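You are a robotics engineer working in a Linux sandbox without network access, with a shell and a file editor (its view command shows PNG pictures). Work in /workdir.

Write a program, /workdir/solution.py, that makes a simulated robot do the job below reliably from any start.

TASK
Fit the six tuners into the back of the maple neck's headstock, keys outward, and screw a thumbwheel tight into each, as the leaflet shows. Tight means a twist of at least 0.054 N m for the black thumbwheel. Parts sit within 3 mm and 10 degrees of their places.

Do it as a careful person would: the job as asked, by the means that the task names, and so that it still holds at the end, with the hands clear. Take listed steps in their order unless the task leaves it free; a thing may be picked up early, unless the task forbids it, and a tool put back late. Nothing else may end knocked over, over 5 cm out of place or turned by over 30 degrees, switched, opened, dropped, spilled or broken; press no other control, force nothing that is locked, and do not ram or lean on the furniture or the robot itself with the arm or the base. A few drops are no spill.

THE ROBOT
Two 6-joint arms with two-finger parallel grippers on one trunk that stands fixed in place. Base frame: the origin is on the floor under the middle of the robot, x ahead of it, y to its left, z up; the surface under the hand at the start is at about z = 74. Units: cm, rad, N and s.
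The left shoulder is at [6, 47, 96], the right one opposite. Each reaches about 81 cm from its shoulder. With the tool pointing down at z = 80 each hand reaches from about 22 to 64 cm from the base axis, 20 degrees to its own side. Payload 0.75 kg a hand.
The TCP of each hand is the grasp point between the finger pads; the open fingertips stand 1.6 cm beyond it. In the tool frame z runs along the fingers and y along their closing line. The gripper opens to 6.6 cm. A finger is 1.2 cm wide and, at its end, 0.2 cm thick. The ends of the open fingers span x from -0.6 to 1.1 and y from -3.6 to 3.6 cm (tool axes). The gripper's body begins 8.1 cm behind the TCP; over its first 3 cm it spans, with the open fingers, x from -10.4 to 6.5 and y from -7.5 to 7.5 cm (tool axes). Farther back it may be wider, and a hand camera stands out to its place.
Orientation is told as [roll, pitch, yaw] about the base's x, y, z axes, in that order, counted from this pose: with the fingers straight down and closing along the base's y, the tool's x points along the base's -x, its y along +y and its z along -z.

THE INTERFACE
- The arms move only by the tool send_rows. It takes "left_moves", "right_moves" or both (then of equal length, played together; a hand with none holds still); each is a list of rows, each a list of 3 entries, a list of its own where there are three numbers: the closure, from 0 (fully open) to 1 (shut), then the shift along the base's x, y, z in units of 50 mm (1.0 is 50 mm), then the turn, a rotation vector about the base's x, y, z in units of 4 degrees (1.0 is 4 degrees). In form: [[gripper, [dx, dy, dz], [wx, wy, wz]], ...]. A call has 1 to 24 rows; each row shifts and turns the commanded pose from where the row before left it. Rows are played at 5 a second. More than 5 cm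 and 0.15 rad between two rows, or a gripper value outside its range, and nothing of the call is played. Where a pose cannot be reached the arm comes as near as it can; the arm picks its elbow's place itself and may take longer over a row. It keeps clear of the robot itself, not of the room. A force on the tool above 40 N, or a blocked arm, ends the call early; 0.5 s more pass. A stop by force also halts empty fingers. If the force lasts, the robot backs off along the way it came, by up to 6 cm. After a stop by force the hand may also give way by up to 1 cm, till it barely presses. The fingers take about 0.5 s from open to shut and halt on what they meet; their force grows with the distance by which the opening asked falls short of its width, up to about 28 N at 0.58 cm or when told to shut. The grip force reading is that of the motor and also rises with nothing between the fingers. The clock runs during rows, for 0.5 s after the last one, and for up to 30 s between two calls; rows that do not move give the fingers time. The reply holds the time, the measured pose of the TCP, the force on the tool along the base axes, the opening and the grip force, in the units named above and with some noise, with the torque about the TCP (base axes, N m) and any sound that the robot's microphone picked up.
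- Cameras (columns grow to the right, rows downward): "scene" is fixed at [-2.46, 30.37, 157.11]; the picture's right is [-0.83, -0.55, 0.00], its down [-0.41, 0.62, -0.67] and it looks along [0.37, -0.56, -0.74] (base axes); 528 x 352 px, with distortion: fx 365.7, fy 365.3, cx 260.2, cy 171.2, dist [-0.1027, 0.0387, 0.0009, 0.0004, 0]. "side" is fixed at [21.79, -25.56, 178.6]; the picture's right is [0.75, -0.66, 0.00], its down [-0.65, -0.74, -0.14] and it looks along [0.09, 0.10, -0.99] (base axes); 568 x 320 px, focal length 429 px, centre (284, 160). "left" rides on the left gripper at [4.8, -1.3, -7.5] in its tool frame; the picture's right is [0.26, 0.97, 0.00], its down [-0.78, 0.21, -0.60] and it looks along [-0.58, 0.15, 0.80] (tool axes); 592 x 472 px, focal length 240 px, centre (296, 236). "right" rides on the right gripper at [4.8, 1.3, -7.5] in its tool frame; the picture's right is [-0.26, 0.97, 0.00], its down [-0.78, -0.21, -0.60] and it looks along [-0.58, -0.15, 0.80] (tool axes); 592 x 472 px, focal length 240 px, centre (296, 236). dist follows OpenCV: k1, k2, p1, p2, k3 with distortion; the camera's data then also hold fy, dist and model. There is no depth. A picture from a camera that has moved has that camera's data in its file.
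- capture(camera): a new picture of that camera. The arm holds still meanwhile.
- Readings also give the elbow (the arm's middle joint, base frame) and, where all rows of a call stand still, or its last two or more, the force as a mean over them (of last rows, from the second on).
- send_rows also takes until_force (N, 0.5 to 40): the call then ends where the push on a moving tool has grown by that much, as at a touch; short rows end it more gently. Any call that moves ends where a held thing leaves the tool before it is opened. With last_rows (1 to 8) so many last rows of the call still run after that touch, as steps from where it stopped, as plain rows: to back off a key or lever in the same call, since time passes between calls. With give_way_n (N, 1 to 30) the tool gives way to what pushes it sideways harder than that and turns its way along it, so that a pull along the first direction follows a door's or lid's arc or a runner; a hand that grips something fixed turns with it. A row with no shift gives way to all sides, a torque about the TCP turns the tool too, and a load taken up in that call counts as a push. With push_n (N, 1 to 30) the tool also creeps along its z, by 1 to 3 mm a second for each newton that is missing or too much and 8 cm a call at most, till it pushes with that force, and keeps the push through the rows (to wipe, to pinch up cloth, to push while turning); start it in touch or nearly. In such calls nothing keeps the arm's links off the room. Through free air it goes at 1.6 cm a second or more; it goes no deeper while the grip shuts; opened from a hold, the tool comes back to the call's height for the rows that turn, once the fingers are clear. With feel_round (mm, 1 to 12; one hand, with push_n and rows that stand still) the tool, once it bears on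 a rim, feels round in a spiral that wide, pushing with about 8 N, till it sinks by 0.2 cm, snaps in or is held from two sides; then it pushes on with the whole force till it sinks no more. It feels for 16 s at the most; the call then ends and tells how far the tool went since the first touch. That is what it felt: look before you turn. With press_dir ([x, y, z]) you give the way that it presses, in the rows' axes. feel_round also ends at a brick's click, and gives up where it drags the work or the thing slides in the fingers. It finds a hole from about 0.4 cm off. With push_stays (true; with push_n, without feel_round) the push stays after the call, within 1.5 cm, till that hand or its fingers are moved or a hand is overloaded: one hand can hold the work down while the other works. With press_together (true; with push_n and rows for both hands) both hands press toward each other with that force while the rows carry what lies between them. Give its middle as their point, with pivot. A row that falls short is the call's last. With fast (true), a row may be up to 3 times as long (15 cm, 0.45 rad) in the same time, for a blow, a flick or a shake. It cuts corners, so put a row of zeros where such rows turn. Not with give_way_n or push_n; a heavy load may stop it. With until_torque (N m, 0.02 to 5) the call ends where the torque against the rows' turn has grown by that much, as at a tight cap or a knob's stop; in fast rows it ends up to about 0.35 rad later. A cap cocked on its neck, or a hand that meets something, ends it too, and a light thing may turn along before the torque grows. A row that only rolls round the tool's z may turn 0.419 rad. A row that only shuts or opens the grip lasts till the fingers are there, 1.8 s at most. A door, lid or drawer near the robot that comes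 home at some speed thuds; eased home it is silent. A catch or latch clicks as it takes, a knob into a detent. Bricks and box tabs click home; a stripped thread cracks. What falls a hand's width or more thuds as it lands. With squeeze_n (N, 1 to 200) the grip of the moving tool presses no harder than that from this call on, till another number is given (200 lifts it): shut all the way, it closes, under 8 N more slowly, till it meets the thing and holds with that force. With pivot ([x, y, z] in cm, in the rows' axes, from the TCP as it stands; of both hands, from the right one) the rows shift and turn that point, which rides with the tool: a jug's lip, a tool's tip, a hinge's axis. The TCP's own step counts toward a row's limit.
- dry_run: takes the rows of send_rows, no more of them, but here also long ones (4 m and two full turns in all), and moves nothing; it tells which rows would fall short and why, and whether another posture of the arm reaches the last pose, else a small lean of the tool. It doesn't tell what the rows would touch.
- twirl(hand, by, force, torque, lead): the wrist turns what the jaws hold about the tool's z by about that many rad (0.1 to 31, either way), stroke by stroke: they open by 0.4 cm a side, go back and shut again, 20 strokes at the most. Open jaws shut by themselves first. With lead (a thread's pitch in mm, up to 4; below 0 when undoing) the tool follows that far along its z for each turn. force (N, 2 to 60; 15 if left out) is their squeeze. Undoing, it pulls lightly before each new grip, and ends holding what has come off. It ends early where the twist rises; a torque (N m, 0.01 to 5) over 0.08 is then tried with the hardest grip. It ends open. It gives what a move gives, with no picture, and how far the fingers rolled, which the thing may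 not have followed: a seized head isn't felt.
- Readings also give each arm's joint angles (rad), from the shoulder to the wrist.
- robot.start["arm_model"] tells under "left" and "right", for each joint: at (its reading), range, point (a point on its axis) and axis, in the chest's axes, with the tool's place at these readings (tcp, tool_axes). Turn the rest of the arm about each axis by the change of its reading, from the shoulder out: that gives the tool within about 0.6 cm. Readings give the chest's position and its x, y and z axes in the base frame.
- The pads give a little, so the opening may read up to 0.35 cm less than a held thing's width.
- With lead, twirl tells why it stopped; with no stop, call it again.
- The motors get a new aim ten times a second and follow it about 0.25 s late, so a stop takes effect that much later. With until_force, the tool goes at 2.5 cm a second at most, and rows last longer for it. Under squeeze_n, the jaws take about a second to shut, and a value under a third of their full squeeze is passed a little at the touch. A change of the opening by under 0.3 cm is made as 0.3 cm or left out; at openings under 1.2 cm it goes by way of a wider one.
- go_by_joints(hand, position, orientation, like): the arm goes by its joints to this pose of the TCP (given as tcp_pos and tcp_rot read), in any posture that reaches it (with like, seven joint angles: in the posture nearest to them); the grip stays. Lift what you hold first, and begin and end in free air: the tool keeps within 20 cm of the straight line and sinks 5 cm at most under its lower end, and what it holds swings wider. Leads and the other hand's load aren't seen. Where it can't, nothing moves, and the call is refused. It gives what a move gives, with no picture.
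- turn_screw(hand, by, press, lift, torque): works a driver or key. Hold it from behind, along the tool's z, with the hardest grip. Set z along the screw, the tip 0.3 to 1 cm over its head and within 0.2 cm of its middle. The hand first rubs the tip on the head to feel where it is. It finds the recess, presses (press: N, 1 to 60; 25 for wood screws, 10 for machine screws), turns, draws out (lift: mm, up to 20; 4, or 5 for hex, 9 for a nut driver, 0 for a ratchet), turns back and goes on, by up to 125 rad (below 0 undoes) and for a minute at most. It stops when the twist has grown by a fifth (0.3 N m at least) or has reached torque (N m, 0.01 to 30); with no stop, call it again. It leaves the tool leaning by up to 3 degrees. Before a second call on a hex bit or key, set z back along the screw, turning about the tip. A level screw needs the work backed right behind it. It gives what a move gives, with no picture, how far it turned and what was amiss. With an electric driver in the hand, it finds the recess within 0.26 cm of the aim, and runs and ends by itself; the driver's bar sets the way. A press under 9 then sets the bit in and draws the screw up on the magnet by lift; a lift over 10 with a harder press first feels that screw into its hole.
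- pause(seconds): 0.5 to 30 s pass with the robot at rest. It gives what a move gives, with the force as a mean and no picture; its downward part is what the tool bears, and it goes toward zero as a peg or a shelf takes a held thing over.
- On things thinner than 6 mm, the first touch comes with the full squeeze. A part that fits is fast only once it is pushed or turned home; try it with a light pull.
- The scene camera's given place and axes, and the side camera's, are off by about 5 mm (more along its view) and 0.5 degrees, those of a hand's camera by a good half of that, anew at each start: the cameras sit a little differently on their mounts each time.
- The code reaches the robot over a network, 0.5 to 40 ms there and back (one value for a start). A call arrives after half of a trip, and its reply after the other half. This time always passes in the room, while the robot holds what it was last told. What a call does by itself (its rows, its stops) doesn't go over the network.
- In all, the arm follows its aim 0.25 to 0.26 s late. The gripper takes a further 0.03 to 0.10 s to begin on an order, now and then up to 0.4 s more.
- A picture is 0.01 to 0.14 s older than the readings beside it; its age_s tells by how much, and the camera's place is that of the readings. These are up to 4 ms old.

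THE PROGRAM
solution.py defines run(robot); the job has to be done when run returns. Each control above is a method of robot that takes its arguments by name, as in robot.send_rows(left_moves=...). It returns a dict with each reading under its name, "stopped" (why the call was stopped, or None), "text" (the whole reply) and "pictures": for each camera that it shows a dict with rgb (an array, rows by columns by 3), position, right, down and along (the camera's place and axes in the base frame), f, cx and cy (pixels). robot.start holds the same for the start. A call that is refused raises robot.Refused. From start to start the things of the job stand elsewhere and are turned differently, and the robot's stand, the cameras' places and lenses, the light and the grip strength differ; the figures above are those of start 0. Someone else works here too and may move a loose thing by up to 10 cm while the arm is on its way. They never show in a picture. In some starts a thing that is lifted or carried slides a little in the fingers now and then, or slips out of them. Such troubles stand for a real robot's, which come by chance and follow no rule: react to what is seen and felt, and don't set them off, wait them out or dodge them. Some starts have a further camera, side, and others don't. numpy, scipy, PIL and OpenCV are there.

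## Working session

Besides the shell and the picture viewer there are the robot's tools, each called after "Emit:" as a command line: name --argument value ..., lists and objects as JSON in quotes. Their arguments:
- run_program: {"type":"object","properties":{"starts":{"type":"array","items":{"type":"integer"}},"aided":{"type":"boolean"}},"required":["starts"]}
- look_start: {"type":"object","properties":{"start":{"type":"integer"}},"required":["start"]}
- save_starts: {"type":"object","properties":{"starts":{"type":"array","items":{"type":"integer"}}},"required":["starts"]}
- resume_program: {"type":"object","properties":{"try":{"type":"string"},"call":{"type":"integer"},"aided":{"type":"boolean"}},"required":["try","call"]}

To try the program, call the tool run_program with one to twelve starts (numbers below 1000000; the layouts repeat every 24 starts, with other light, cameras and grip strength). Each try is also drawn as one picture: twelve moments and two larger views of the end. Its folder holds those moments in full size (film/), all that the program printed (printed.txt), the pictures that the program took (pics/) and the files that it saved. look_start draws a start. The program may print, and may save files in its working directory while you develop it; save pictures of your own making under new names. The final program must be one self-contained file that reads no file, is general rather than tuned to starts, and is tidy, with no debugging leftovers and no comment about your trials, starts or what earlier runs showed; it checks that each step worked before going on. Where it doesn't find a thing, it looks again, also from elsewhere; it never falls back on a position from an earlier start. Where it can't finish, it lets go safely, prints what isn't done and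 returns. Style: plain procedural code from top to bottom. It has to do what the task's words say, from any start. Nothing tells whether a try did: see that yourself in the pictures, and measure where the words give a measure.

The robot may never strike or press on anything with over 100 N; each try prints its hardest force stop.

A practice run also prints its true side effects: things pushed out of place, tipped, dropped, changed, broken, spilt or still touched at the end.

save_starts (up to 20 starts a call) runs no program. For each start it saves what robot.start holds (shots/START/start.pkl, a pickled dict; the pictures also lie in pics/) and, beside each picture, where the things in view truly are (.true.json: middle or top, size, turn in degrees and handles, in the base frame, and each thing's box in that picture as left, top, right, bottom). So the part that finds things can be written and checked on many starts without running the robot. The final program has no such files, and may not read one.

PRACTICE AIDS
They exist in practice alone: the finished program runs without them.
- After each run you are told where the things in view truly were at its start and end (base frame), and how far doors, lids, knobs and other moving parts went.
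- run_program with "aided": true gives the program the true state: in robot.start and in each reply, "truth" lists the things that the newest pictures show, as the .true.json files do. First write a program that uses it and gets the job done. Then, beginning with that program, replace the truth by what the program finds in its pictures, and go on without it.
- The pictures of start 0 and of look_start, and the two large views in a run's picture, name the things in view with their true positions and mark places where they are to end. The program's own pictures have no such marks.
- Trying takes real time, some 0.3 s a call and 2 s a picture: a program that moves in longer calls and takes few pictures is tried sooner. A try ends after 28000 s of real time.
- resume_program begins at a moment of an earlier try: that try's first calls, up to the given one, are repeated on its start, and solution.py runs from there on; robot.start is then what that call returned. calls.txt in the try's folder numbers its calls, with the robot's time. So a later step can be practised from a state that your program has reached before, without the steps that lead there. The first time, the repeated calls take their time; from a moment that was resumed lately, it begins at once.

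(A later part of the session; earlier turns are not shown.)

Emit:
run_program --starts '[456,457,458,459,460,461,462,463,464,465,466,467]'

```text
start 456: the program ran to its end; ended at 2622 s after 1308 calls; force stops 0; side effects: none; picture: runs/069_start456/film.png
truly, at the start (base frame, cm): treble side tuner middle [31.5, 7.7, 75.3], turned -34.0 degrees; treble side tuner middle [40.5, -5.5, 76.6], turned -90.0 degrees; treble side tuner middle [40.5, -11.0, 76.6], turned -90.0 degrees; bass side tuner middle [41.5, 7.4, 75.3], turned -157.0 degrees; bass side tuner middle [33.1, -5.5, 76.6], turned -90.0 degrees; bass side tuner middle [33.1, -11.0, 76.6], turned -90.0 degrees; black thumbwheel middle [29.0, -15.8, 74.8], turned -2.0 degrees; black thumbwheel middle [46.5, -18.2, 74.8], turned -6.0 degrees; black thumbwheel middle [29.2, -19.9, 74.8], turned 170.0 degrees; black thumbwheel middle [29.7, -25.0, 74.8], turned -121.0 degrees; black thumbwheel middle [46.2, -30.8, 74.8], turned 15.0 degrees; black thumbwheel middle [34.4, -41.0, 74.8], turned 170.0 degrees; tuner block middle [36.8, -5.8, 75.6], turned -90.0 degrees; thumbwheel block middle [38.3, -27.0, 74.8], turned -90.0 degrees; red tape gun middle [45.7, 19.4, 76.9], turned 2.0 degrees; maple guitar neck middle [54.3, -29.2, 77.6], turned -90.0 degrees
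truly, at the end (base frame, cm): treble side tuner middle [58.5, -7.6, 78.0], turned -93.0 degrees; treble side tuner middle [58.5, -3.6, 78.0], turned -92.0 degrees; treble side tuner middle [58.5, 0.4, 78.0], turned -94.0 degrees; bass side tuner middle [50.2, -7.5, 78.0], turned -94.0 degrees; bass side tuner middle [50.2, -3.5, 78.0], turned -94.0 degrees; bass side tuner middle [50.2, 0.5, 78.0], turned -94.0 degrees; black thumbwheel middle [57.0, -8.0, 80.0], turned -38.0 degrees; black thumbwheel middle [57.0, 0.0, 80.0], turned 49.0 degrees; black thumbwheel middle [51.6, 0.0, 80.0], turned 99.0 degrees; black thumbwheel middle [51.6, -4.0, 80.0], turned 165.0 degrees; black thumbwheel middle [57.0, -4.0, 80.0], turned 82.0 degrees; black thumbwheel middle [51.6, -8.0, 80.0], turned -71.0 degrees; thumbwheel block middle [38.3, -27.0, 74.8], turned -90.0 degrees; maple guitar neck middle [54.3, -28.2, 77.6], turned -90.0 degrees; brown carton right bottom flap middle [34.8, 39.0, 74.4], turned to -0.0 degrees (shut 90.0, open 0.0); brown carton back bottom flap middle [34.4, 42.5, 75.1], turned to 0.0 degrees (shut 90.0, open 0.0)
truly, parts that move: brown carton right bottom flap turns from 90 (shut) to 0 (open) degrees: -0 at the start, -0 to -0 on the way, -0 at the end; brown carton back bottom flap turns from 90 (shut) to 0 (open) degrees: 0 at the start, 0 to 0 on the way, 0 at the end; brown carton right wall turns from 90 (shut) to 0 (open) degrees: 2 at the start, 2 to 2 on the way, 2 at the end

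start 457: the program ran to its end; ended at 2526 s after 1256 calls; force stops 0; side effects: none; picture: runs/069_start457/film.png
truly, at the start (base frame, cm): treble side tuner middle [41.5, 3.9, 76.6], turned -83.0 degrees; treble side tuner middle [42.2, -1.5, 76.6], turned -83.0 degrees; treble side tuner middle [42.8, -7.0, 76.6], turned -83.0 degrees; bass side tuner middle [34.2, 3.1, 76.6], turned -83.0 degrees; bass side tuner middle [34.9, -2.4, 76.6], turned -83.0 degrees; bass side tuner middle [35.5, -7.8, 76.6], turned -83.0 degrees; black thumbwheel middle [28.1, -25.0, 74.8], turned 85.0 degrees; black thumbwheel middle [46.0, -22.6, 74.8], turned 74.0 degrees; black thumbwheel middle [40.6, -18.7, 74.8], turned 134.0 degrees; black thumbwheel middle [39.2, -39.5, 74.8], turned -108.0 degrees; black thumbwheel middle [39.5, -44.3, 74.8], turned 42.0 degrees; black thumbwheel middle [46.9, -34.7, 74.8], turned -142.0 degrees; tuner block middle [38.5, -2.1, 75.6], turned -83.0 degrees; thumbwheel block middle [38.3, -27.0, 74.8], turned -90.0 degrees; red tape gun middle [45.7, 19.4, 76.9], turned 2.0 degrees; maple guitar neck middle [54.3, -29.2, 77.6], turned -90.0 degrees
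truly, at the end (base frame, cm): treble side tuner middle [58.6, 0.2, 78.0], turned -94.0 degrees; treble side tuner middle [58.6, -7.8, 78.0], turned -94.0 degrees; treble side tuner middle [58.6, -3.8, 78.0], turned -93.0 degrees; bass side tuner middle [50.3, -3.6, 78.0], turned -95.0 degrees; bass side tuner middle [50.3, 0.4, 78.0], turned -94.0 degrees; bass side tuner middle [50.2, -7.6, 78.0], turned -95.0 degrees; black thumbwheel middle [51.7, -4.2, 80.0], turned 131.0 degrees; black thumbwheel middle [57.1, -0.1, 80.0], turned 136.0 degrees; black thumbwheel middle [51.7, -8.2, 80.0], turned 46.0 degrees; black thumbwheel middle [57.1, -8.2, 80.0], turned 1.0 degrees; black thumbwheel middle [51.7, -0.2, 80.0], turned 5.0 degrees; black thumbwheel middle [57.1, -4.2, 80.0], turned -61.0 degrees; brown carton right bottom flap middle [34.8, 39.0, 74.4], turned to -0.0 degrees (shut 90.0, open 0.0); brown carton back bottom flap middle [34.4, 42.5, 75.1], turned to 0.0 degrees (shut 90.0, open 0.0); thumbwheel block middle [38.3, -27.0, 74.8], turned -90.0 degrees; maple guitar neck middle [54.3, -28.4, 77.6], turned -90.0 degrees
truly, parts that move: brown carton right bottom flap turns from 90 (shut) to 0 (open) degrees: -0 at the start, -0 to -0 on the way, -0 at the end; brown carton back bottom flap turns from 90 (shut) to 0 (open) degrees: 0 at the start, 0 to 0 on the way, 0 at the end; brown carton right wall turns from 90 (shut) to 0 (open) degrees: 2 at the start, 2 to 2 on the way, 2 at the end

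start 458: the program ran to its end; ended at 4116 s after 2348 calls; force stops 1, the hardest at 40 N; side effects: none; picture: runs/069_start458/film.png
truly, at the start (base frame, cm): treble side tuner middle [37.0, -1.8, 75.3], turned 96.0 degrees; treble side tuner middle [54.9, 0.3, 76.6], turned -80.0 degrees; treble side tuner middle [55.9, -5.1, 76.6], turned -80.0 degrees; bass side tuner middle [46.7, 4.5, 76.6], turned -80.0 degrees; bass side tuner middle [47.7, -1.0, 76.6], turned -80.0 degrees; bass side tuner middle [47.1, -15.3, 75.3], turned 164.0 degrees; black thumbwheel middle [41.7, -11.6, 74.8], turned 92.0 degrees; black thumbwheel middle [54.3, -40.1, 74.8], turned -78.0 degrees; black thumbwheel middle [54.5, -20.4, 74.8], turned -138.0 degrees; black thumbwheel middle [57.2, -13.0, 74.8], turned 64.0 degrees; black thumbwheel middle [39.4, -37.4, 74.8], turned 108.0 degrees; black thumbwheel middle [55.8, -28.2, 74.8], turned -82.0 degrees; tuner block middle [51.3, -0.5, 75.6], turned -80.0 degrees; red tape gun middle [55.7, 19.4, 76.9], turned 2.0 degrees; thumbwheel block middle [48.3, -27.0, 74.8], turned -90.0 degrees; brown carton right bottom flap middle [44.8, 39.0, 74.4], turned to -0.0 degrees (shut 90.0, open 0.0)
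truly, at the end (base frame, cm): treble side tuner middle [68.5, -8.0, 78.0], turned -94.0 degrees; treble side tuner middle [68.5, -4.0, 78.0], turned -93.0 degrees; treble side tuner middle [68.5, 0.0, 78.0], turned -92.0 degrees; bass side tuner middle [60.2, -3.8, 78.0], turned -94.0 degrees; bass side tuner middle [60.2, 0.2, 78.0], turned -94.0 degrees; bass side tuner middle [60.2, -7.8, 78.0], turned -94.0 degrees; black thumbwheel middle [67.0, -4.4, 80.0], turned 150.0 degrees; black thumbwheel middle [61.6, -4.4, 80.0], turned -113.0 degrees; black thumbwheel middle [61.6, -0.4, 80.0], turned 147.0 degrees; black thumbwheel middle [67.0, -8.3, 80.0], turned 25.0 degrees; black thumbwheel middle [67.0, -0.4, 80.0], turned -149.0 degrees; black thumbwheel middle [61.6, -8.4, 80.0], turned -39.0 degrees; thumbwheel block middle [48.3, -27.0, 74.8], turned -90.0 degrees; brown carton right bottom flap middle [44.8, 39.0, 74.4], turned to -0.0 degrees (shut 90.0, open 0.0); brown carton back bottom flap middle [44.4, 42.5, 75.1], turned to 0.0 degrees (shut 90.0, open 0.0); brown carton back wall middle [53.3, 42.5, 75.1], turned to 178.0 degrees (shut 90.0, open 0.0)
truly, parts that move: brown carton right bottom flap turns from 90 (shut) to 0 (open) degrees: -0 at the start, -0 to -0 on the way, -0 at the end; brown carton back bottom flap turns from 90 (shut) to 0 (open) degrees: 0 at the start, 0 to 0 on the way, 0 at the end; brown carton back wall turns from 90 (shut) to 0 (open) degrees: 178 at the start, 178 to 178 on the way, 178 at the end; brown carton right wall turns from 90 (shut) to 0 (open) degrees: 2 at the start, 2 to 2 on the way, 2 at the end; brown carton right top flap turns from 90 (shut) to 0 (open) degrees: -0 at the start, -0 to -0 on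 the way, -0 at the end

start 459: the program ran to its end; ended at 2566 s after 1248 calls; force stops 0; side effects: none; picture: runs/069_start459/film.png
truly, at the start (base frame, cm): treble side tuner middle [39.3, 2.8, 76.6], turned -95.0 degrees; treble side tuner middle [38.7, -2.7, 76.6], turned -95.0 degrees; treble side tuner middle [38.2, -8.2, 76.6], turned -95.0 degrees; bass side tuner middle [31.9, 3.5, 76.6], turned -95.0 degrees; bass side tuner middle [31.4, -2.0, 76.6], turned -95.0 degrees; bass side tuner middle [30.9, -7.5, 76.6], turned -95.0 degrees; black thumbwheel middle [29.3, -21.4, 74.8], turned 71.0 degrees; black thumbwheel middle [39.4, -37.8, 74.8], turned -60.0 degrees; black thumbwheel middle [30.3, -16.9, 74.8], turned -54.0 degrees; black thumbwheel middle [47.0, -15.1, 74.8], turned 176.0 degrees; black thumbwheel middle [47.1, -28.5, 74.8], turned -32.0 degrees; black thumbwheel middle [28.7, -28.7, 74.8], turned -87.0 degrees; tuner block middle [35.1, -2.5, 75.6], turned -95.0 degrees; red tape gun middle [45.7, 19.4, 76.9], turned 2.0 degrees; thumbwheel block middle [38.3, -27.0, 74.8], turned -90.0 degrees; maple guitar neck middle [54.3, -29.2, 77.6], turned -90.0 degrees
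truly, at the end (base frame, cm): treble side tuner middle [58.5, -0.2, 78.0], turned -94.0 degrees; treble side tuner middle [58.5, -4.2, 78.0], turned -94.0 degrees; treble side tuner middle [58.5, -8.2, 78.0], turned -94.0 degrees; bass side tuner middle [50.1, 0.0, 78.0], turned -94.0 degrees; bass side tuner middle [50.1, -4.0, 78.0], turned -94.0 degrees; bass side tuner middle [50.1, -8.0, 78.0], turned -94.0 degrees; black thumbwheel middle [51.6, -4.5, 80.0], turned 114.0 degrees; black thumbwheel middle [51.6, -0.5, 80.0], turned -126.0 degrees; black thumbwheel middle [57.0, -8.5, 80.0], turned -117.0 degrees; black thumbwheel middle [57.0, -0.5, 80.0], turned -140.0 degrees; black thumbwheel middle [57.0, -4.5, 80.0], turned 44.0 degrees; black thumbwheel middle [51.6, -8.5, 80.0], turned -49.0 degrees; thumbwheel block middle [38.3, -27.0, 74.8], turned -90.0 degrees; maple guitar neck middle [54.2, -28.8, 77.6], turned -90.0 degrees; brown carton right bottom flap middle [34.8, 39.0, 74.4], turned to -0.0 degrees (shut 90.0, open 0.0); brown carton back bottom flap middle [34.4, 42.5, 75.1], turned to 0.0 degrees (shut 90.0, open 0.0)
truly, parts that move: brown carton right bottom flap turns from 90 (shut) to 0 (open) degrees: -0 at the start, -0 to -0 on the way, -0 at the end; brown carton back bottom flap turns from 90 (shut) to 0 (open) degrees: 0 at the start, 0 to 0 on the way, 0 at the end

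start 460: the program ran to its end; ended at 2647 s after 1318 calls; force stops 0; side effects: none; picture: runs/069_start460/film.png
truly, at the start (base frame, cm): treble side tuner middle [43.1, 3.8, 76.6], turned -88.0 degrees; treble side tuner middle [43.4, -1.7, 76.6], turned -88.0 degrees; treble side tuner middle [43.6, -7.2, 76.6], turned -88.0 degrees; bass side tuner middle [35.8, 3.5, 76.6], turned -88.0 degrees; bass side tuner middle [36.0, -2.0, 76.6], turned -88.0 degrees; bass side tuner middle [36.3, -7.5, 76.6], turned -88.0 degrees; black thumbwheel middle [29.0, -26.9, 74.8], turned -49.0 degrees; black thumbwheel middle [34.0, -29.1, 75.6], turned -123.0 degrees; black thumbwheel middle [46.0, -42.0, 74.8], turned 51.0 degrees; black thumbwheel middle [32.7, -40.8, 74.8], turned -32.0 degrees; black thumbwheel middle [30.6, -15.2, 74.8], turned 65.0 degrees; black thumbwheel middle [47.1, -31.1, 74.8], turned -91.0 degrees; tuner block middle [39.7, -2.0, 75.6], turned -88.0 degrees; thumbwheel block middle [38.3, -27.0, 74.8], turned -90.0 degrees; maple guitar neck middle [54.3, -29.2, 77.6], turned -90.0 degrees; red tape gun middle [45.7, 19.4, 76.9], turned 2.0 degrees
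truly, at the end (base frame, cm): treble side tuner middle [58.5, -7.8, 78.0], turned -94.0 degrees; treble side tuner middle [58.5, 0.2, 78.0], turned -91.0 degrees; treble side tuner middle [58.5, -3.8, 78.0], turned -93.0 degrees; bass side tuner middle [50.1, 0.4, 78.0], turned -94.0 degrees; bass side tuner middle [50.1, -7.6, 78.0], turned -94.0 degrees; bass side tuner middle [50.1, -3.6, 78.0], turned -94.0 degrees; black thumbwheel middle [57.0, -4.2, 80.0], turned -122.0 degrees; black thumbwheel middle [51.6, -8.2, 80.0], turned -171.0 degrees; black thumbwheel middle [51.6, -0.2, 80.0], turned 27.0 degrees; black thumbwheel middle [51.6, -4.2, 80.0], turned -81.0 degrees; black thumbwheel middle [57.0, -0.2, 80.0], turned 137.0 degrees; black thumbwheel middle [57.0, -8.1, 80.0], turned -55.0 degrees; thumbwheel block middle [38.7, -26.7, 74.8], turned -91.0 degrees; maple guitar neck middle [54.3, -28.4, 77.6], turned -90.0 degrees; brown carton right bottom flap middle [34.8, 39.0, 74.4], turned to -0.0 degrees (shut 90.0, open 0.0); brown carton back bottom flap middle [34.4, 42.5, 75.1], turned to 0.0 degrees (shut 90.0, open 0.0)
truly, parts that move: brown carton right bottom flap turns from 90 (shut) to 0 (open) degrees: -0 at the start, -0 to -0 on the way, -0 at the end; brown carton back bottom flap turns from 90 (shut) to 0 (open) degrees: 0 at the start, 0 to 0 on the way, 0 at the end; brown carton right wall turns from 90 (shut) to 0 (open) degrees: 2 at the start, 2 to 2 on the way, 2 at the end

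start 461: the program ran to its end; ended at 2577 s after 1255 calls; force stops 0; side effects: none; picture: runs/069_start461/film.png
truly, at the start (base frame, cm): treble side tuner middle [43.7, 3.1, 75.3], turned -55.0 degrees; treble side tuner middle [43.1, -9.8, 76.6], turned -91.0 degrees; treble side tuner middle [43.0, -15.3, 76.6], turned -91.0 degrees; bass side tuner middle [35.8, -4.2, 76.6], turned -91.0 degrees; bass side tuner middle [35.7, -9.7, 76.6], turned -91.0 degrees; bass side tuner middle [35.7, -15.2, 76.6], turned -91.0 degrees; black thumbwheel middle [46.4, -34.8, 74.8], turned -99.0 degrees; black thumbwheel middle [28.2, -20.1, 74.8], turned 134.0 degrees; black thumbwheel middle [29.1, -31.4, 74.8], turned 58.0 degrees; black thumbwheel middle [29.2, -27.1, 74.8], turned -25.0 degrees; black thumbwheel middle [40.7, -40.3, 74.8], turned -59.0 degrees; black thumbwheel middle [46.9, -45.7, 74.8], turned -71.0 degrees; tuner block middle [39.4, -10.0, 75.6], turned -91.0 degrees; thumbwheel block middle [38.3, -27.0, 74.8], turned -90.0 degrees; red tape gun middle [45.7, 19.4, 76.9], turned 2.0 degrees; maple guitar neck middle [54.3, -29.2, 77.6], turned -90.0 degrees
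truly, at the end (base frame, cm): treble side tuner middle [58.6, -7.7, 78.0], turned -94.0 degrees; treble side tuner middle [58.6, 0.3, 78.0], turned -93.0 degrees; treble side tuner middle [58.6, -3.7, 78.0], turned -94.0 degrees; bass side tuner middle [50.3, 0.5, 78.0], turned -94.0 degrees; bass side tuner middle [50.2, -7.5, 78.0], turned -95.0 degrees; bass side tuner middle [50.3, -3.5, 78.0], turned -94.0 degrees; black thumbwheel middle [57.1, -0.1, 80.0], turned -5.0 degrees; black thumbwheel middle [57.1, -8.1, 80.0], turned -164.0 degrees; black thumbwheel middle [51.7, -8.1, 80.0], turned 115.0 degrees; black thumbwheel middle [51.7, -0.1, 80.0], turned 51.0 degrees; black thumbwheel middle [57.1, -4.1, 80.0], turned 62.0 degrees; black thumbwheel middle [51.7, -4.1, 80.0], turned -6.0 degrees; thumbwheel block middle [38.3, -27.0, 74.8], turned -90.0 degrees; brown carton right bottom flap middle [34.8, 39.0, 74.4], turned to -0.0 degrees (shut 90.0, open 0.0); brown carton back bottom flap middle [34.4, 42.5, 75.1], turned to 0.0 degrees (shut 90.0, open 0.0); brown carton right wall middle [43.3, 39.0, 74.4], turned to 2.0 degrees (shut 90.0, open 0.0)
truly, parts that move: brown carton right bottom flap turns from 90 (shut) to 0 (open) degrees: -0 at the start, -0 to -0 on the way, -0 at the end; brown carton back bottom flap turns from 90 (shut) to 0 (open) degrees: 0 at the start, 0 to 0 on the way, 0 at the end; brown carton right wall turns from 90 (shut) to 0 (open) degrees: 2 at the start, 2 to 2 on the way, 2 at the end

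start 462: the program ran to its end; ended at 2587 s after 1287 calls; force stops 0; side effects: none; picture: runs/069_start462/film.png
truly, at the start (base frame, cm): treble side tuner middle [44.0, -3.8, 76.6], turned -81.0 degrees; treble side tuner middle [44.9, -9.2, 76.6], turned -81.0 degrees; treble side tuner middle [45.8, -14.7, 76.6], turned -81.0 degrees; bass side tuner middle [36.1, 3.0, 75.3], turned -54.0 degrees; bass side tuner middle [37.7, -10.4, 76.6], turned -81.0 degrees; bass side tuner middle [38.6, -15.9, 76.6], turned -81.0 degrees; black thumbwheel middle [32.1, -12.1, 74.8], turned 132.0 degrees; black thumbwheel middle [44.5, -27.9, 74.8], turned -166.0 degrees; black thumbwheel middle [36.9, -37.6, 74.8], turned -46.0 degrees; black thumbwheel middle [46.3, -23.9, 74.8], turned 81.0 degrees; black thumbwheel middle [26.7, -24.8, 74.8], turned -68.0 degrees; black thumbwheel middle [45.2, -40.8, 74.8], turned -94.0 degrees; thumbwheel block middle [38.3, -27.0, 74.8], turned -90.0 degrees; maple guitar neck middle [54.3, -29.2, 77.6], turned -90.0 degrees; tuner block middle [41.3, -10.0, 75.6], turned -81.0 degrees; red tape gun middle [45.7, 19.4, 76.9], turned 2.0 degrees
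truly, at the end (base frame, cm): treble side tuner middle [58.4, -4.0, 78.0], turned -93.0 degrees; treble side tuner middle [58.3, 0.0, 78.0], turned -93.0 degrees; treble side tuner middle [58.4, -8.0, 78.0], turned -93.0 degrees; bass side tuner middle [50.0, -7.8, 78.0], turned -94.0 degrees; bass side tuner middle [50.0, 0.2, 78.0], turned -94.0 degrees; bass side tuner middle [50.0, -3.8, 78.0], turned -94.0 degrees; black thumbwheel middle [56.9, -4.4, 80.0], turned -169.0 degrees; black thumbwheel middle [51.4, -0.4, 80.0], turned -122.0 degrees; black thumbwheel middle [51.5, -4.4, 80.0], turned -111.0 degrees; black thumbwheel middle [56.9, -8.3, 80.0], turned 80.0 degrees; black thumbwheel middle [51.5, -8.4, 80.0], turned -133.0 degrees; black thumbwheel middle [56.9, -0.3, 80.0], turned 22.0 degrees; maple guitar neck middle [54.2, -28.6, 77.6], turned -90.0 degrees; thumbwheel block middle [38.3, -27.0, 74.8], turned -90.0 degrees; tuner block middle [41.2, -10.2, 75.6], turned -81.0 degrees; brown carton right bottom flap middle [34.8, 39.0, 74.4], turned to -0.0 degrees (shut 90.0, open 0.0)
truly, parts that move: brown carton right bottom flap turns from 90 (shut) to 0 (open) degrees: -0 at the start, -0 to -0 on the way, -0 at the end; brown carton back bottom flap turns from 90 (shut) to 0 (open) degrees: 0 at the start, 0 to 0 on the way, 0 at the end

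start 463: the program ran to its end; ended at 3621 s after 1906 calls; force stops 0; side effects: none; picture: runs/069_start463/film.png
truly, at the start (base frame, cm): treble side tuner middle [52.3, -0.4, 76.6], turned -85.0 degrees; treble side tuner middle [52.8, -5.9, 76.6], turned -85.0 degrees; treble side tuner middle [53.2, -11.4, 76.6], turned -85.0 degrees; bass side tuner middle [47.0, 7.6, 75.3], turned -51.0 degrees; bass side tuner middle [45.5, -6.5, 76.6], turned -85.0 degrees; bass side tuner middle [45.9, -12.0, 76.6], turned -85.0 degrees; black thumbwheel middle [39.1, -24.0, 74.8], turned 156.0 degrees; black thumbwheel middle [39.1, -7.2, 74.8], turned 77.0 degrees; black thumbwheel middle [49.9, -39.1, 74.8], turned -148.0 degrees; black thumbwheel middle [57.1, -25.5, 74.8], turned 150.0 degrees; black thumbwheel middle [51.6, -33.9, 75.5], turned 13.0 degrees; black thumbwheel middle [55.9, -18.6, 74.8], turned 17.0 degrees; thumbwheel block middle [48.3, -27.0, 74.8], turned -90.0 degrees; tuner block middle [49.1, -6.4, 75.6], turned -85.0 degrees; maple guitar neck middle [64.3, -29.2, 77.6], turned -90.0 degrees; red tape gun middle [55.7, 19.4, 76.9], turned 2.0 degrees
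truly, at the end (base frame, cm): treble side tuner middle [68.5, -3.7, 78.0], turned -93.0 degrees; treble side tuner middle [68.5, -7.7, 78.0], turned -93.0 degrees; treble side tuner middle [68.6, 0.3, 78.0], turned -94.0 degrees; bass side tuner middle [60.2, -7.5, 78.0], turned -94.0 degrees; bass side tuner middle [60.2, -3.5, 78.0], turned -94.0 degrees; bass side tuner middle [60.2, 0.5, 78.0], turned -94.0 degrees; black thumbwheel middle [61.6, -8.0, 80.0], turned -130.0 degrees; black thumbwheel middle [67.0, 0.0, 80.0], turned 137.0 degrees; black thumbwheel middle [67.0, -4.0, 80.0], turned 137.0 degrees; black thumbwheel middle [67.0, -8.0, 80.0], turned -154.0 degrees; black thumbwheel middle [61.6, 0.0, 80.0], turned 89.0 degrees; black thumbwheel middle [61.6, -4.0, 80.0], turned -19.0 degrees; thumbwheel block middle [48.1, -27.1, 74.8], turned -92.0 degrees; tuner block middle [49.1, -6.4, 75.6], turned -85.0 degrees; brown carton back bottom flap middle [44.4, 42.5, 75.1], turned to 0.0 degrees (shut 90.0, open 0.0); maple guitar neck middle [64.3, -28.3, 77.6], turned -90.0 degrees
truly, parts that move: brown carton back bottom flap turns from 90 (shut) to 0 (open) degrees: 0 at the start, 0 to 0 on the way, 0 at the end; brown carton right bottom flap turns from 90 (shut) to 0 (open) degrees: -0 at the start, -0 to -0 on the way, -0 at the end; brown carton back wall turns from 90 (shut) to 0 (open) degrees: 178 at the start, 178 to 178 on the way, 178 at the end; brown carton right wall turns from 90 (shut) to 0 (open) degrees: 2 at the start, 2 to 2 on the way, 2 at the end

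start 464: the program ran to its end; ended at 2604 s after 1223 calls; force stops 1, the hardest at 40 N; side effects: none; picture: runs/069_start464/film.png
truly, at the start (base frame, cm): treble side tuner middle [36.4, -0.9, 76.6], turned -72.0 degrees; treble side tuner middle [38.1, -6.1, 76.6], turned -72.0 degrees; treble side tuner middle [39.9, -11.3, 76.6], turned -72.0 degrees; bass side tuner middle [29.4, -3.2, 76.6], turned -72.0 degrees; bass side tuner middle [31.1, -8.4, 76.6], turned -72.0 degrees; bass side tuner middle [36.7, -21.2, 75.3], turned -7.0 degrees; black thumbwheel middle [41.8, -19.8, 74.8], turned -151.0 degrees; black thumbwheel middle [39.2, -50.2, 74.8], turned 156.0 degrees; black thumbwheel middle [31.9, -54.2, 74.8], turned 135.0 degrees; black thumbwheel middle [27.1, -21.9, 74.8], turned 170.0 degrees; black thumbwheel middle [35.9, -44.1, 74.8], turned -82.0 degrees; black thumbwheel middle [37.9, -57.1, 74.8], turned 130.0 degrees; tuner block middle [34.7, -7.4, 75.6], turned -72.0 degrees; maple guitar neck middle [49.3, -34.2, 77.6], turned -90.0 degrees; red tape gun middle [40.7, 14.4, 76.9], turned 2.0 degrees; thumbwheel block middle [33.3, -32.0, 74.8], turned -90.0 degrees
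truly, at the end (base frame, cm): treble side tuner middle [53.5, -13.2, 78.0], turned -93.0 degrees; treble side tuner middle [53.5, -9.2, 78.0], turned -94.0 degrees; treble side tuner middle [53.5, -5.2, 78.0], turned -94.0 degrees; bass side tuner middle [45.2, -9.1, 78.0], turned -94.0 degrees; bass side tuner middle [45.2, -5.1, 78.0], turned -93.0 degrees; bass side tuner middle [45.2, -13.1, 78.0], turned -94.0 degrees; black thumbwheel middle [52.0, -5.6, 80.0], turned -128.0 degrees; black thumbwheel middle [52.0, -13.6, 80.0], turned -146.0 degrees; black thumbwheel middle [52.0, -9.6, 80.0], turned 148.0 degrees; black thumbwheel middle [46.6, -9.6, 80.0], turned 126.0 degrees; black thumbwheel middle [46.6, -5.6, 80.0], turned 26.0 degrees; black thumbwheel middle [46.6, -13.6, 80.0], turned 75.0 degrees; maple guitar neck middle [49.3, -33.8, 77.6], turned -90.0 degrees; thumbwheel block middle [33.3, -32.0, 74.8], turned -90.0 degrees; brown carton back bottom flap middle [29.4, 37.5, 75.1], turned to 0.0 degrees (shut 90.0, open 0.0); brown carton right bottom flap middle [29.8, 34.0, 74.4], turned to -0.0 degrees (shut 90.0, open 0.0)
truly, parts that move: brown carton back bottom flap turns from 90 (shut) to 0 (open) degrees: 0 at the start, 0 to 0 on the way, 0 at the end; brown carton right bottom flap turns from 90 (shut) to 0 (open) degrees: -0 at the start, -0 to -0 on the way, -0 at the end

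start 465: the program ran to its end; ended at 2574 s after 1266 calls; force stops 0; side effects: none; picture: runs/069_start465/film.png
truly, at the start (base frame, cm): treble side tuner middle [41.1, 0.2, 76.6], turned -91.0 degrees; treble side tuner middle [41.0, -5.3, 76.6], turned -91.0 degrees; treble side tuner middle [41.0, -10.8, 76.6], turned -91.0 degrees; bass side tuner middle [33.7, 0.3, 76.6], turned -91.0 degrees; bass side tuner middle [33.7, -5.2, 76.6], turned -91.0 degrees; bass side tuner middle [33.6, -10.7, 76.6], turned -91.0 degrees; black thumbwheel middle [46.5, -18.6, 74.8], turned -58.0 degrees; black thumbwheel middle [42.4, -17.8, 74.8], turned 161.0 degrees; black thumbwheel middle [37.9, -37.3, 74.8], turned -131.0 degrees; black thumbwheel middle [46.2, -24.5, 74.8], turned 176.0 degrees; black thumbwheel middle [46.9, -29.3, 74.8], turned 4.0 degrees; black thumbwheel middle [45.8, -38.4, 74.8], turned 147.0 degrees; maple guitar neck middle [54.3, -29.2, 77.6], turned -90.0 degrees; thumbwheel block middle [38.3, -27.0, 74.8], turned -90.0 degrees; tuner block middle [37.4, -5.4, 75.6], turned -91.0 degrees; red tape gun middle [45.7, 19.4, 76.9], turned 2.0 degrees
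truly, at the end (base frame, cm): treble side tuner middle [58.4, 0.3, 78.0], turned -94.0 degrees; treble side tuner middle [58.4, -7.7, 78.0], turned -94.0 degrees; treble side tuner middle [58.4, -3.7, 78.0], turned -94.0 degrees; bass side tuner middle [50.1, 0.5, 78.0], turned -94.0 degrees; bass side tuner middle [50.1, -7.5, 78.0], turned -94.0 degrees; bass side tuner middle [50.1, -3.5, 78.0], turned -94.0 degrees; black thumbwheel middle [56.9, -8.0, 80.0], turned -20.0 degrees; black thumbwheel middle [51.5, -0.1, 80.0], turned 126.0 degrees; black thumbwheel middle [51.5, -8.1, 80.0], turned 176.0 degrees; black thumbwheel middle [56.9, -4.0, 80.0], turned -113.0 degrees; black thumbwheel middle [51.5, -4.1, 80.0], turned 50.0 degrees; black thumbwheel middle [56.9, 0.0, 80.0], turned 111.0 degrees; maple guitar neck middle [54.2, -28.3, 77.6], turned -90.0 degrees; thumbwheel block middle [38.3, -27.0, 74.8], turned -90.0 degrees; brown carton right bottom flap middle [34.8, 39.0, 74.4], turned to -0.0 degrees (shut 90.0, open 0.0); brown carton back bottom flap middle [34.4, 42.5, 75.1], turned to 0.0 degrees (shut 90.0, open 0.0)
truly, parts that move: brown carton right bottom flap turns from 90 (shut) to 0 (open) degrees: -0 at the start, -0 to -0 on the way, -0 at the end; brown carton back bottom flap turns from 90 (shut) to 0 (open) degrees: 0 at the start, 0 to 0 on the way, 0 at the end

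start 466: the program ran to its end; ended at 2984 s after 1516 calls; force stops 1, the hardest at 40 N; side effects: none; picture: runs/069_start466/film.png
truly, at the start (base frame, cm): treble side tuner middle [40.5, 0.0, 76.6], turned -90.0 degrees; treble side tuner middle [40.5, -5.5, 76.6], turned -90.0 degrees; treble side tuner middle [35.8, -17.0, 75.3], turned 145.0 degrees; bass side tuner middle [32.4, 6.9, 75.3], turned -53.0 degrees; bass side tuner middle [33.1, -5.5, 76.6], turned -90.0 degrees; bass side tuner middle [33.1, -11.0, 76.6], turned -90.0 degrees; black thumbwheel middle [36.2, -35.9, 74.8], turned 112.0 degrees; black thumbwheel middle [29.5, -18.9, 74.8], turned 166.0 degrees; black thumbwheel middle [29.3, -23.2, 74.8], turned 97.0 degrees; black thumbwheel middle [28.1, -29.8, 74.8], turned -89.0 degrees; black thumbwheel middle [46.3, -43.6, 74.8], turned 17.0 degrees; black thumbwheel middle [46.2, -32.3, 74.8], turned -7.0 degrees; tuner block middle [36.8, -5.7, 75.6], turned -90.0 degrees; red tape gun middle [45.7, 19.4, 76.9], turned 2.0 degrees; maple guitar neck middle [54.3, -29.2, 77.6], turned -90.0 degrees; thumbwheel block middle [38.3, -27.0, 74.8], turned -90.0 degrees
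truly, at the end (base frame, cm): treble side tuner middle [58.4, 0.3, 78.0], turned -94.0 degrees; treble side tuner middle [58.4, -3.7, 78.0], turned -93.0 degrees; treble side tuner middle [58.4, -7.7, 78.0], turned -94.0 degrees; bass side tuner middle [50.1, -7.5, 78.0], turned -94.0 degrees; bass side tuner middle [50.1, 0.5, 78.0], turned -94.0 degrees; bass side tuner middle [50.1, -3.5, 78.0], turned -94.0 degrees; black thumbwheel middle [51.5, -4.0, 80.0], turned 52.0 degrees; black thumbwheel middle [56.9, -8.0, 80.0], turned 113.0 degrees; black thumbwheel middle [51.5, -0.1, 80.0], turned 143.0 degrees; black thumbwheel middle [51.5, -8.1, 80.0], turned 93.0 degrees; black thumbwheel middle [56.9, -4.0, 80.0], turned -136.0 degrees; black thumbwheel middle [56.9, 0.0, 80.0], turned 78.0 degrees; maple guitar neck middle [54.2, -28.3, 77.6], turned -90.0 degrees; thumbwheel block middle [38.3, -27.0, 74.8], turned -90.0 degrees; brown carton right bottom flap middle [34.8, 39.0, 74.4], turned to -0.0 degrees (shut 90.0, open 0.0); brown carton back bottom flap middle [34.4, 42.5, 75.1], turned to 0.0 degrees (shut 90.0, open 0.0)
truly, parts that move: brown carton right bottom flap turns from 90 (shut) to 0 (open) degrees: -0 at the start, -0 to -0 on the way, -0 at the end; brown carton back bottom flap turns from 90 (shut) to 0 (open) degrees: 0 at the start, 0 to 0 on the way, 0 at the end; brown carton right wall turns from 90 (shut) to 0 (open) degrees: 2 at the start, 2 to 2 on the way, 2 at the end

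start 467: the program ran to its end; ended at 2678 s after 1315 calls; force stops 0; side effects: none; picture: runs/069_start467/film.png
truly, at the start (base frame, cm): treble side tuner middle [40.2, -2.5, 76.6], turned -100.0 degrees; treble side tuner middle [39.3, -7.9, 76.6], turned -100.0 degrees; treble side tuner middle [38.3, -13.3, 76.6], turned -100.0 degrees; bass side tuner middle [41.9, 6.2, 75.3], turned 8.0 degrees; bass side tuner middle [32.0, -6.6, 76.6], turned -100.0 degrees; bass side tuner middle [31.1, -12.0, 76.6], turned -100.0 degrees; black thumbwheel middle [44.5, -16.8, 74.8], turned -118.0 degrees; black thumbwheel middle [46.0, -22.1, 74.8], turned -132.0 degrees; black thumbwheel middle [42.4, -41.3, 74.8], turned -20.0 degrees; black thumbwheel middle [46.5, -35.3, 74.8], turned 156.0 degrees; black thumbwheel middle [44.9, -26.8, 74.8], turned -88.0 degrees; black thumbwheel middle [30.5, -33.8, 74.8], turned 51.0 degrees; tuner block middle [35.6, -7.4, 75.6], turned -100.0 degrees; thumbwheel block middle [38.3, -27.0, 74.8], turned -90.0 degrees; red tape gun middle [45.7, 19.4, 76.9], turned 2.0 degrees; maple guitar neck middle [54.3, -29.2, 77.6], turned -90.0 degrees
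truly, at the end (base frame, cm): treble side tuner middle [58.5, 0.4, 78.0], turned -94.0 degrees; treble side tuner middle [58.5, -7.6, 78.0], turned -94.0 degrees; treble side tuner middle [58.5, -3.6, 78.0], turned -93.0 degrees; bass side tuner middle [50.2, -7.4, 78.0], turned -94.0 degrees; bass side tuner middle [50.2, 0.6, 78.0], turned -93.0 degrees; bass side tuner middle [50.2, -3.4, 78.0], turned -94.0 degrees; black thumbwheel middle [57.0, 0.1, 80.0], turned -171.0 degrees; black thumbwheel middle [57.0, -4.0, 80.0], turned -63.0 degrees; black thumbwheel middle [57.0, -7.9, 80.0], turned 86.0 degrees; black thumbwheel middle [51.6, -4.0, 80.0], turned -141.0 degrees; black thumbwheel middle [51.6, 0.0, 80.0], turned -37.0 degrees; black thumbwheel middle [51.6, -8.0, 80.0], turned 99.0 degrees; thumbwheel block middle [38.3, -27.0, 74.8], turned -90.0 degrees; maple guitar neck middle [54.3, -28.2, 77.6], turned -90.0 degrees; brown carton right bottom flap middle [34.8, 39.0, 74.4], turned to -0.0 degrees (shut 90.0, open 0.0); brown carton back bottom flap middle [34.4, 42.5, 75.1], turned to 0.0 degrees (shut 90.0, open 0.0)
truly, parts that move: brown carton right bottom flap turns from 90 (shut) to 0 (open) degrees: -0 at the start, -0 to -0 on the way, -0 at the end; brown carton back bottom flap turns from 90 (shut) to 0 (open) degrees: 0 at the start, 0 to 0 on the way, 0 at the end; brown carton right wall turns from 90 (shut) to 0 (open) degrees: 2 at the start, 2 to 2 on the way, 2 at the end
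```

```bash
cd /workdir; grep -c "Not done" runs/069_*/printed.txt | tr '\n' ' '; cmp solution.py final_v13.py && echo unchanged
```

```text
runs/069_start456/printed.txt:0 runs/069_start457/printed.txt:0 runs/069_start458/printed.txt:0 runs/069_start459/printed.txt:0 runs/069_start460/printed.txt:0 runs/069_start461/printed.txt:0 runs/069_start462/printed.txt:0 runs/069_start463/printed.txt:0 runs/069_start464/printed.txt:0 runs/069_start465/printed.txt:0 runs/069_start466/printed.txt:0 runs/069_start467/printed.txt:0 unchanged
```

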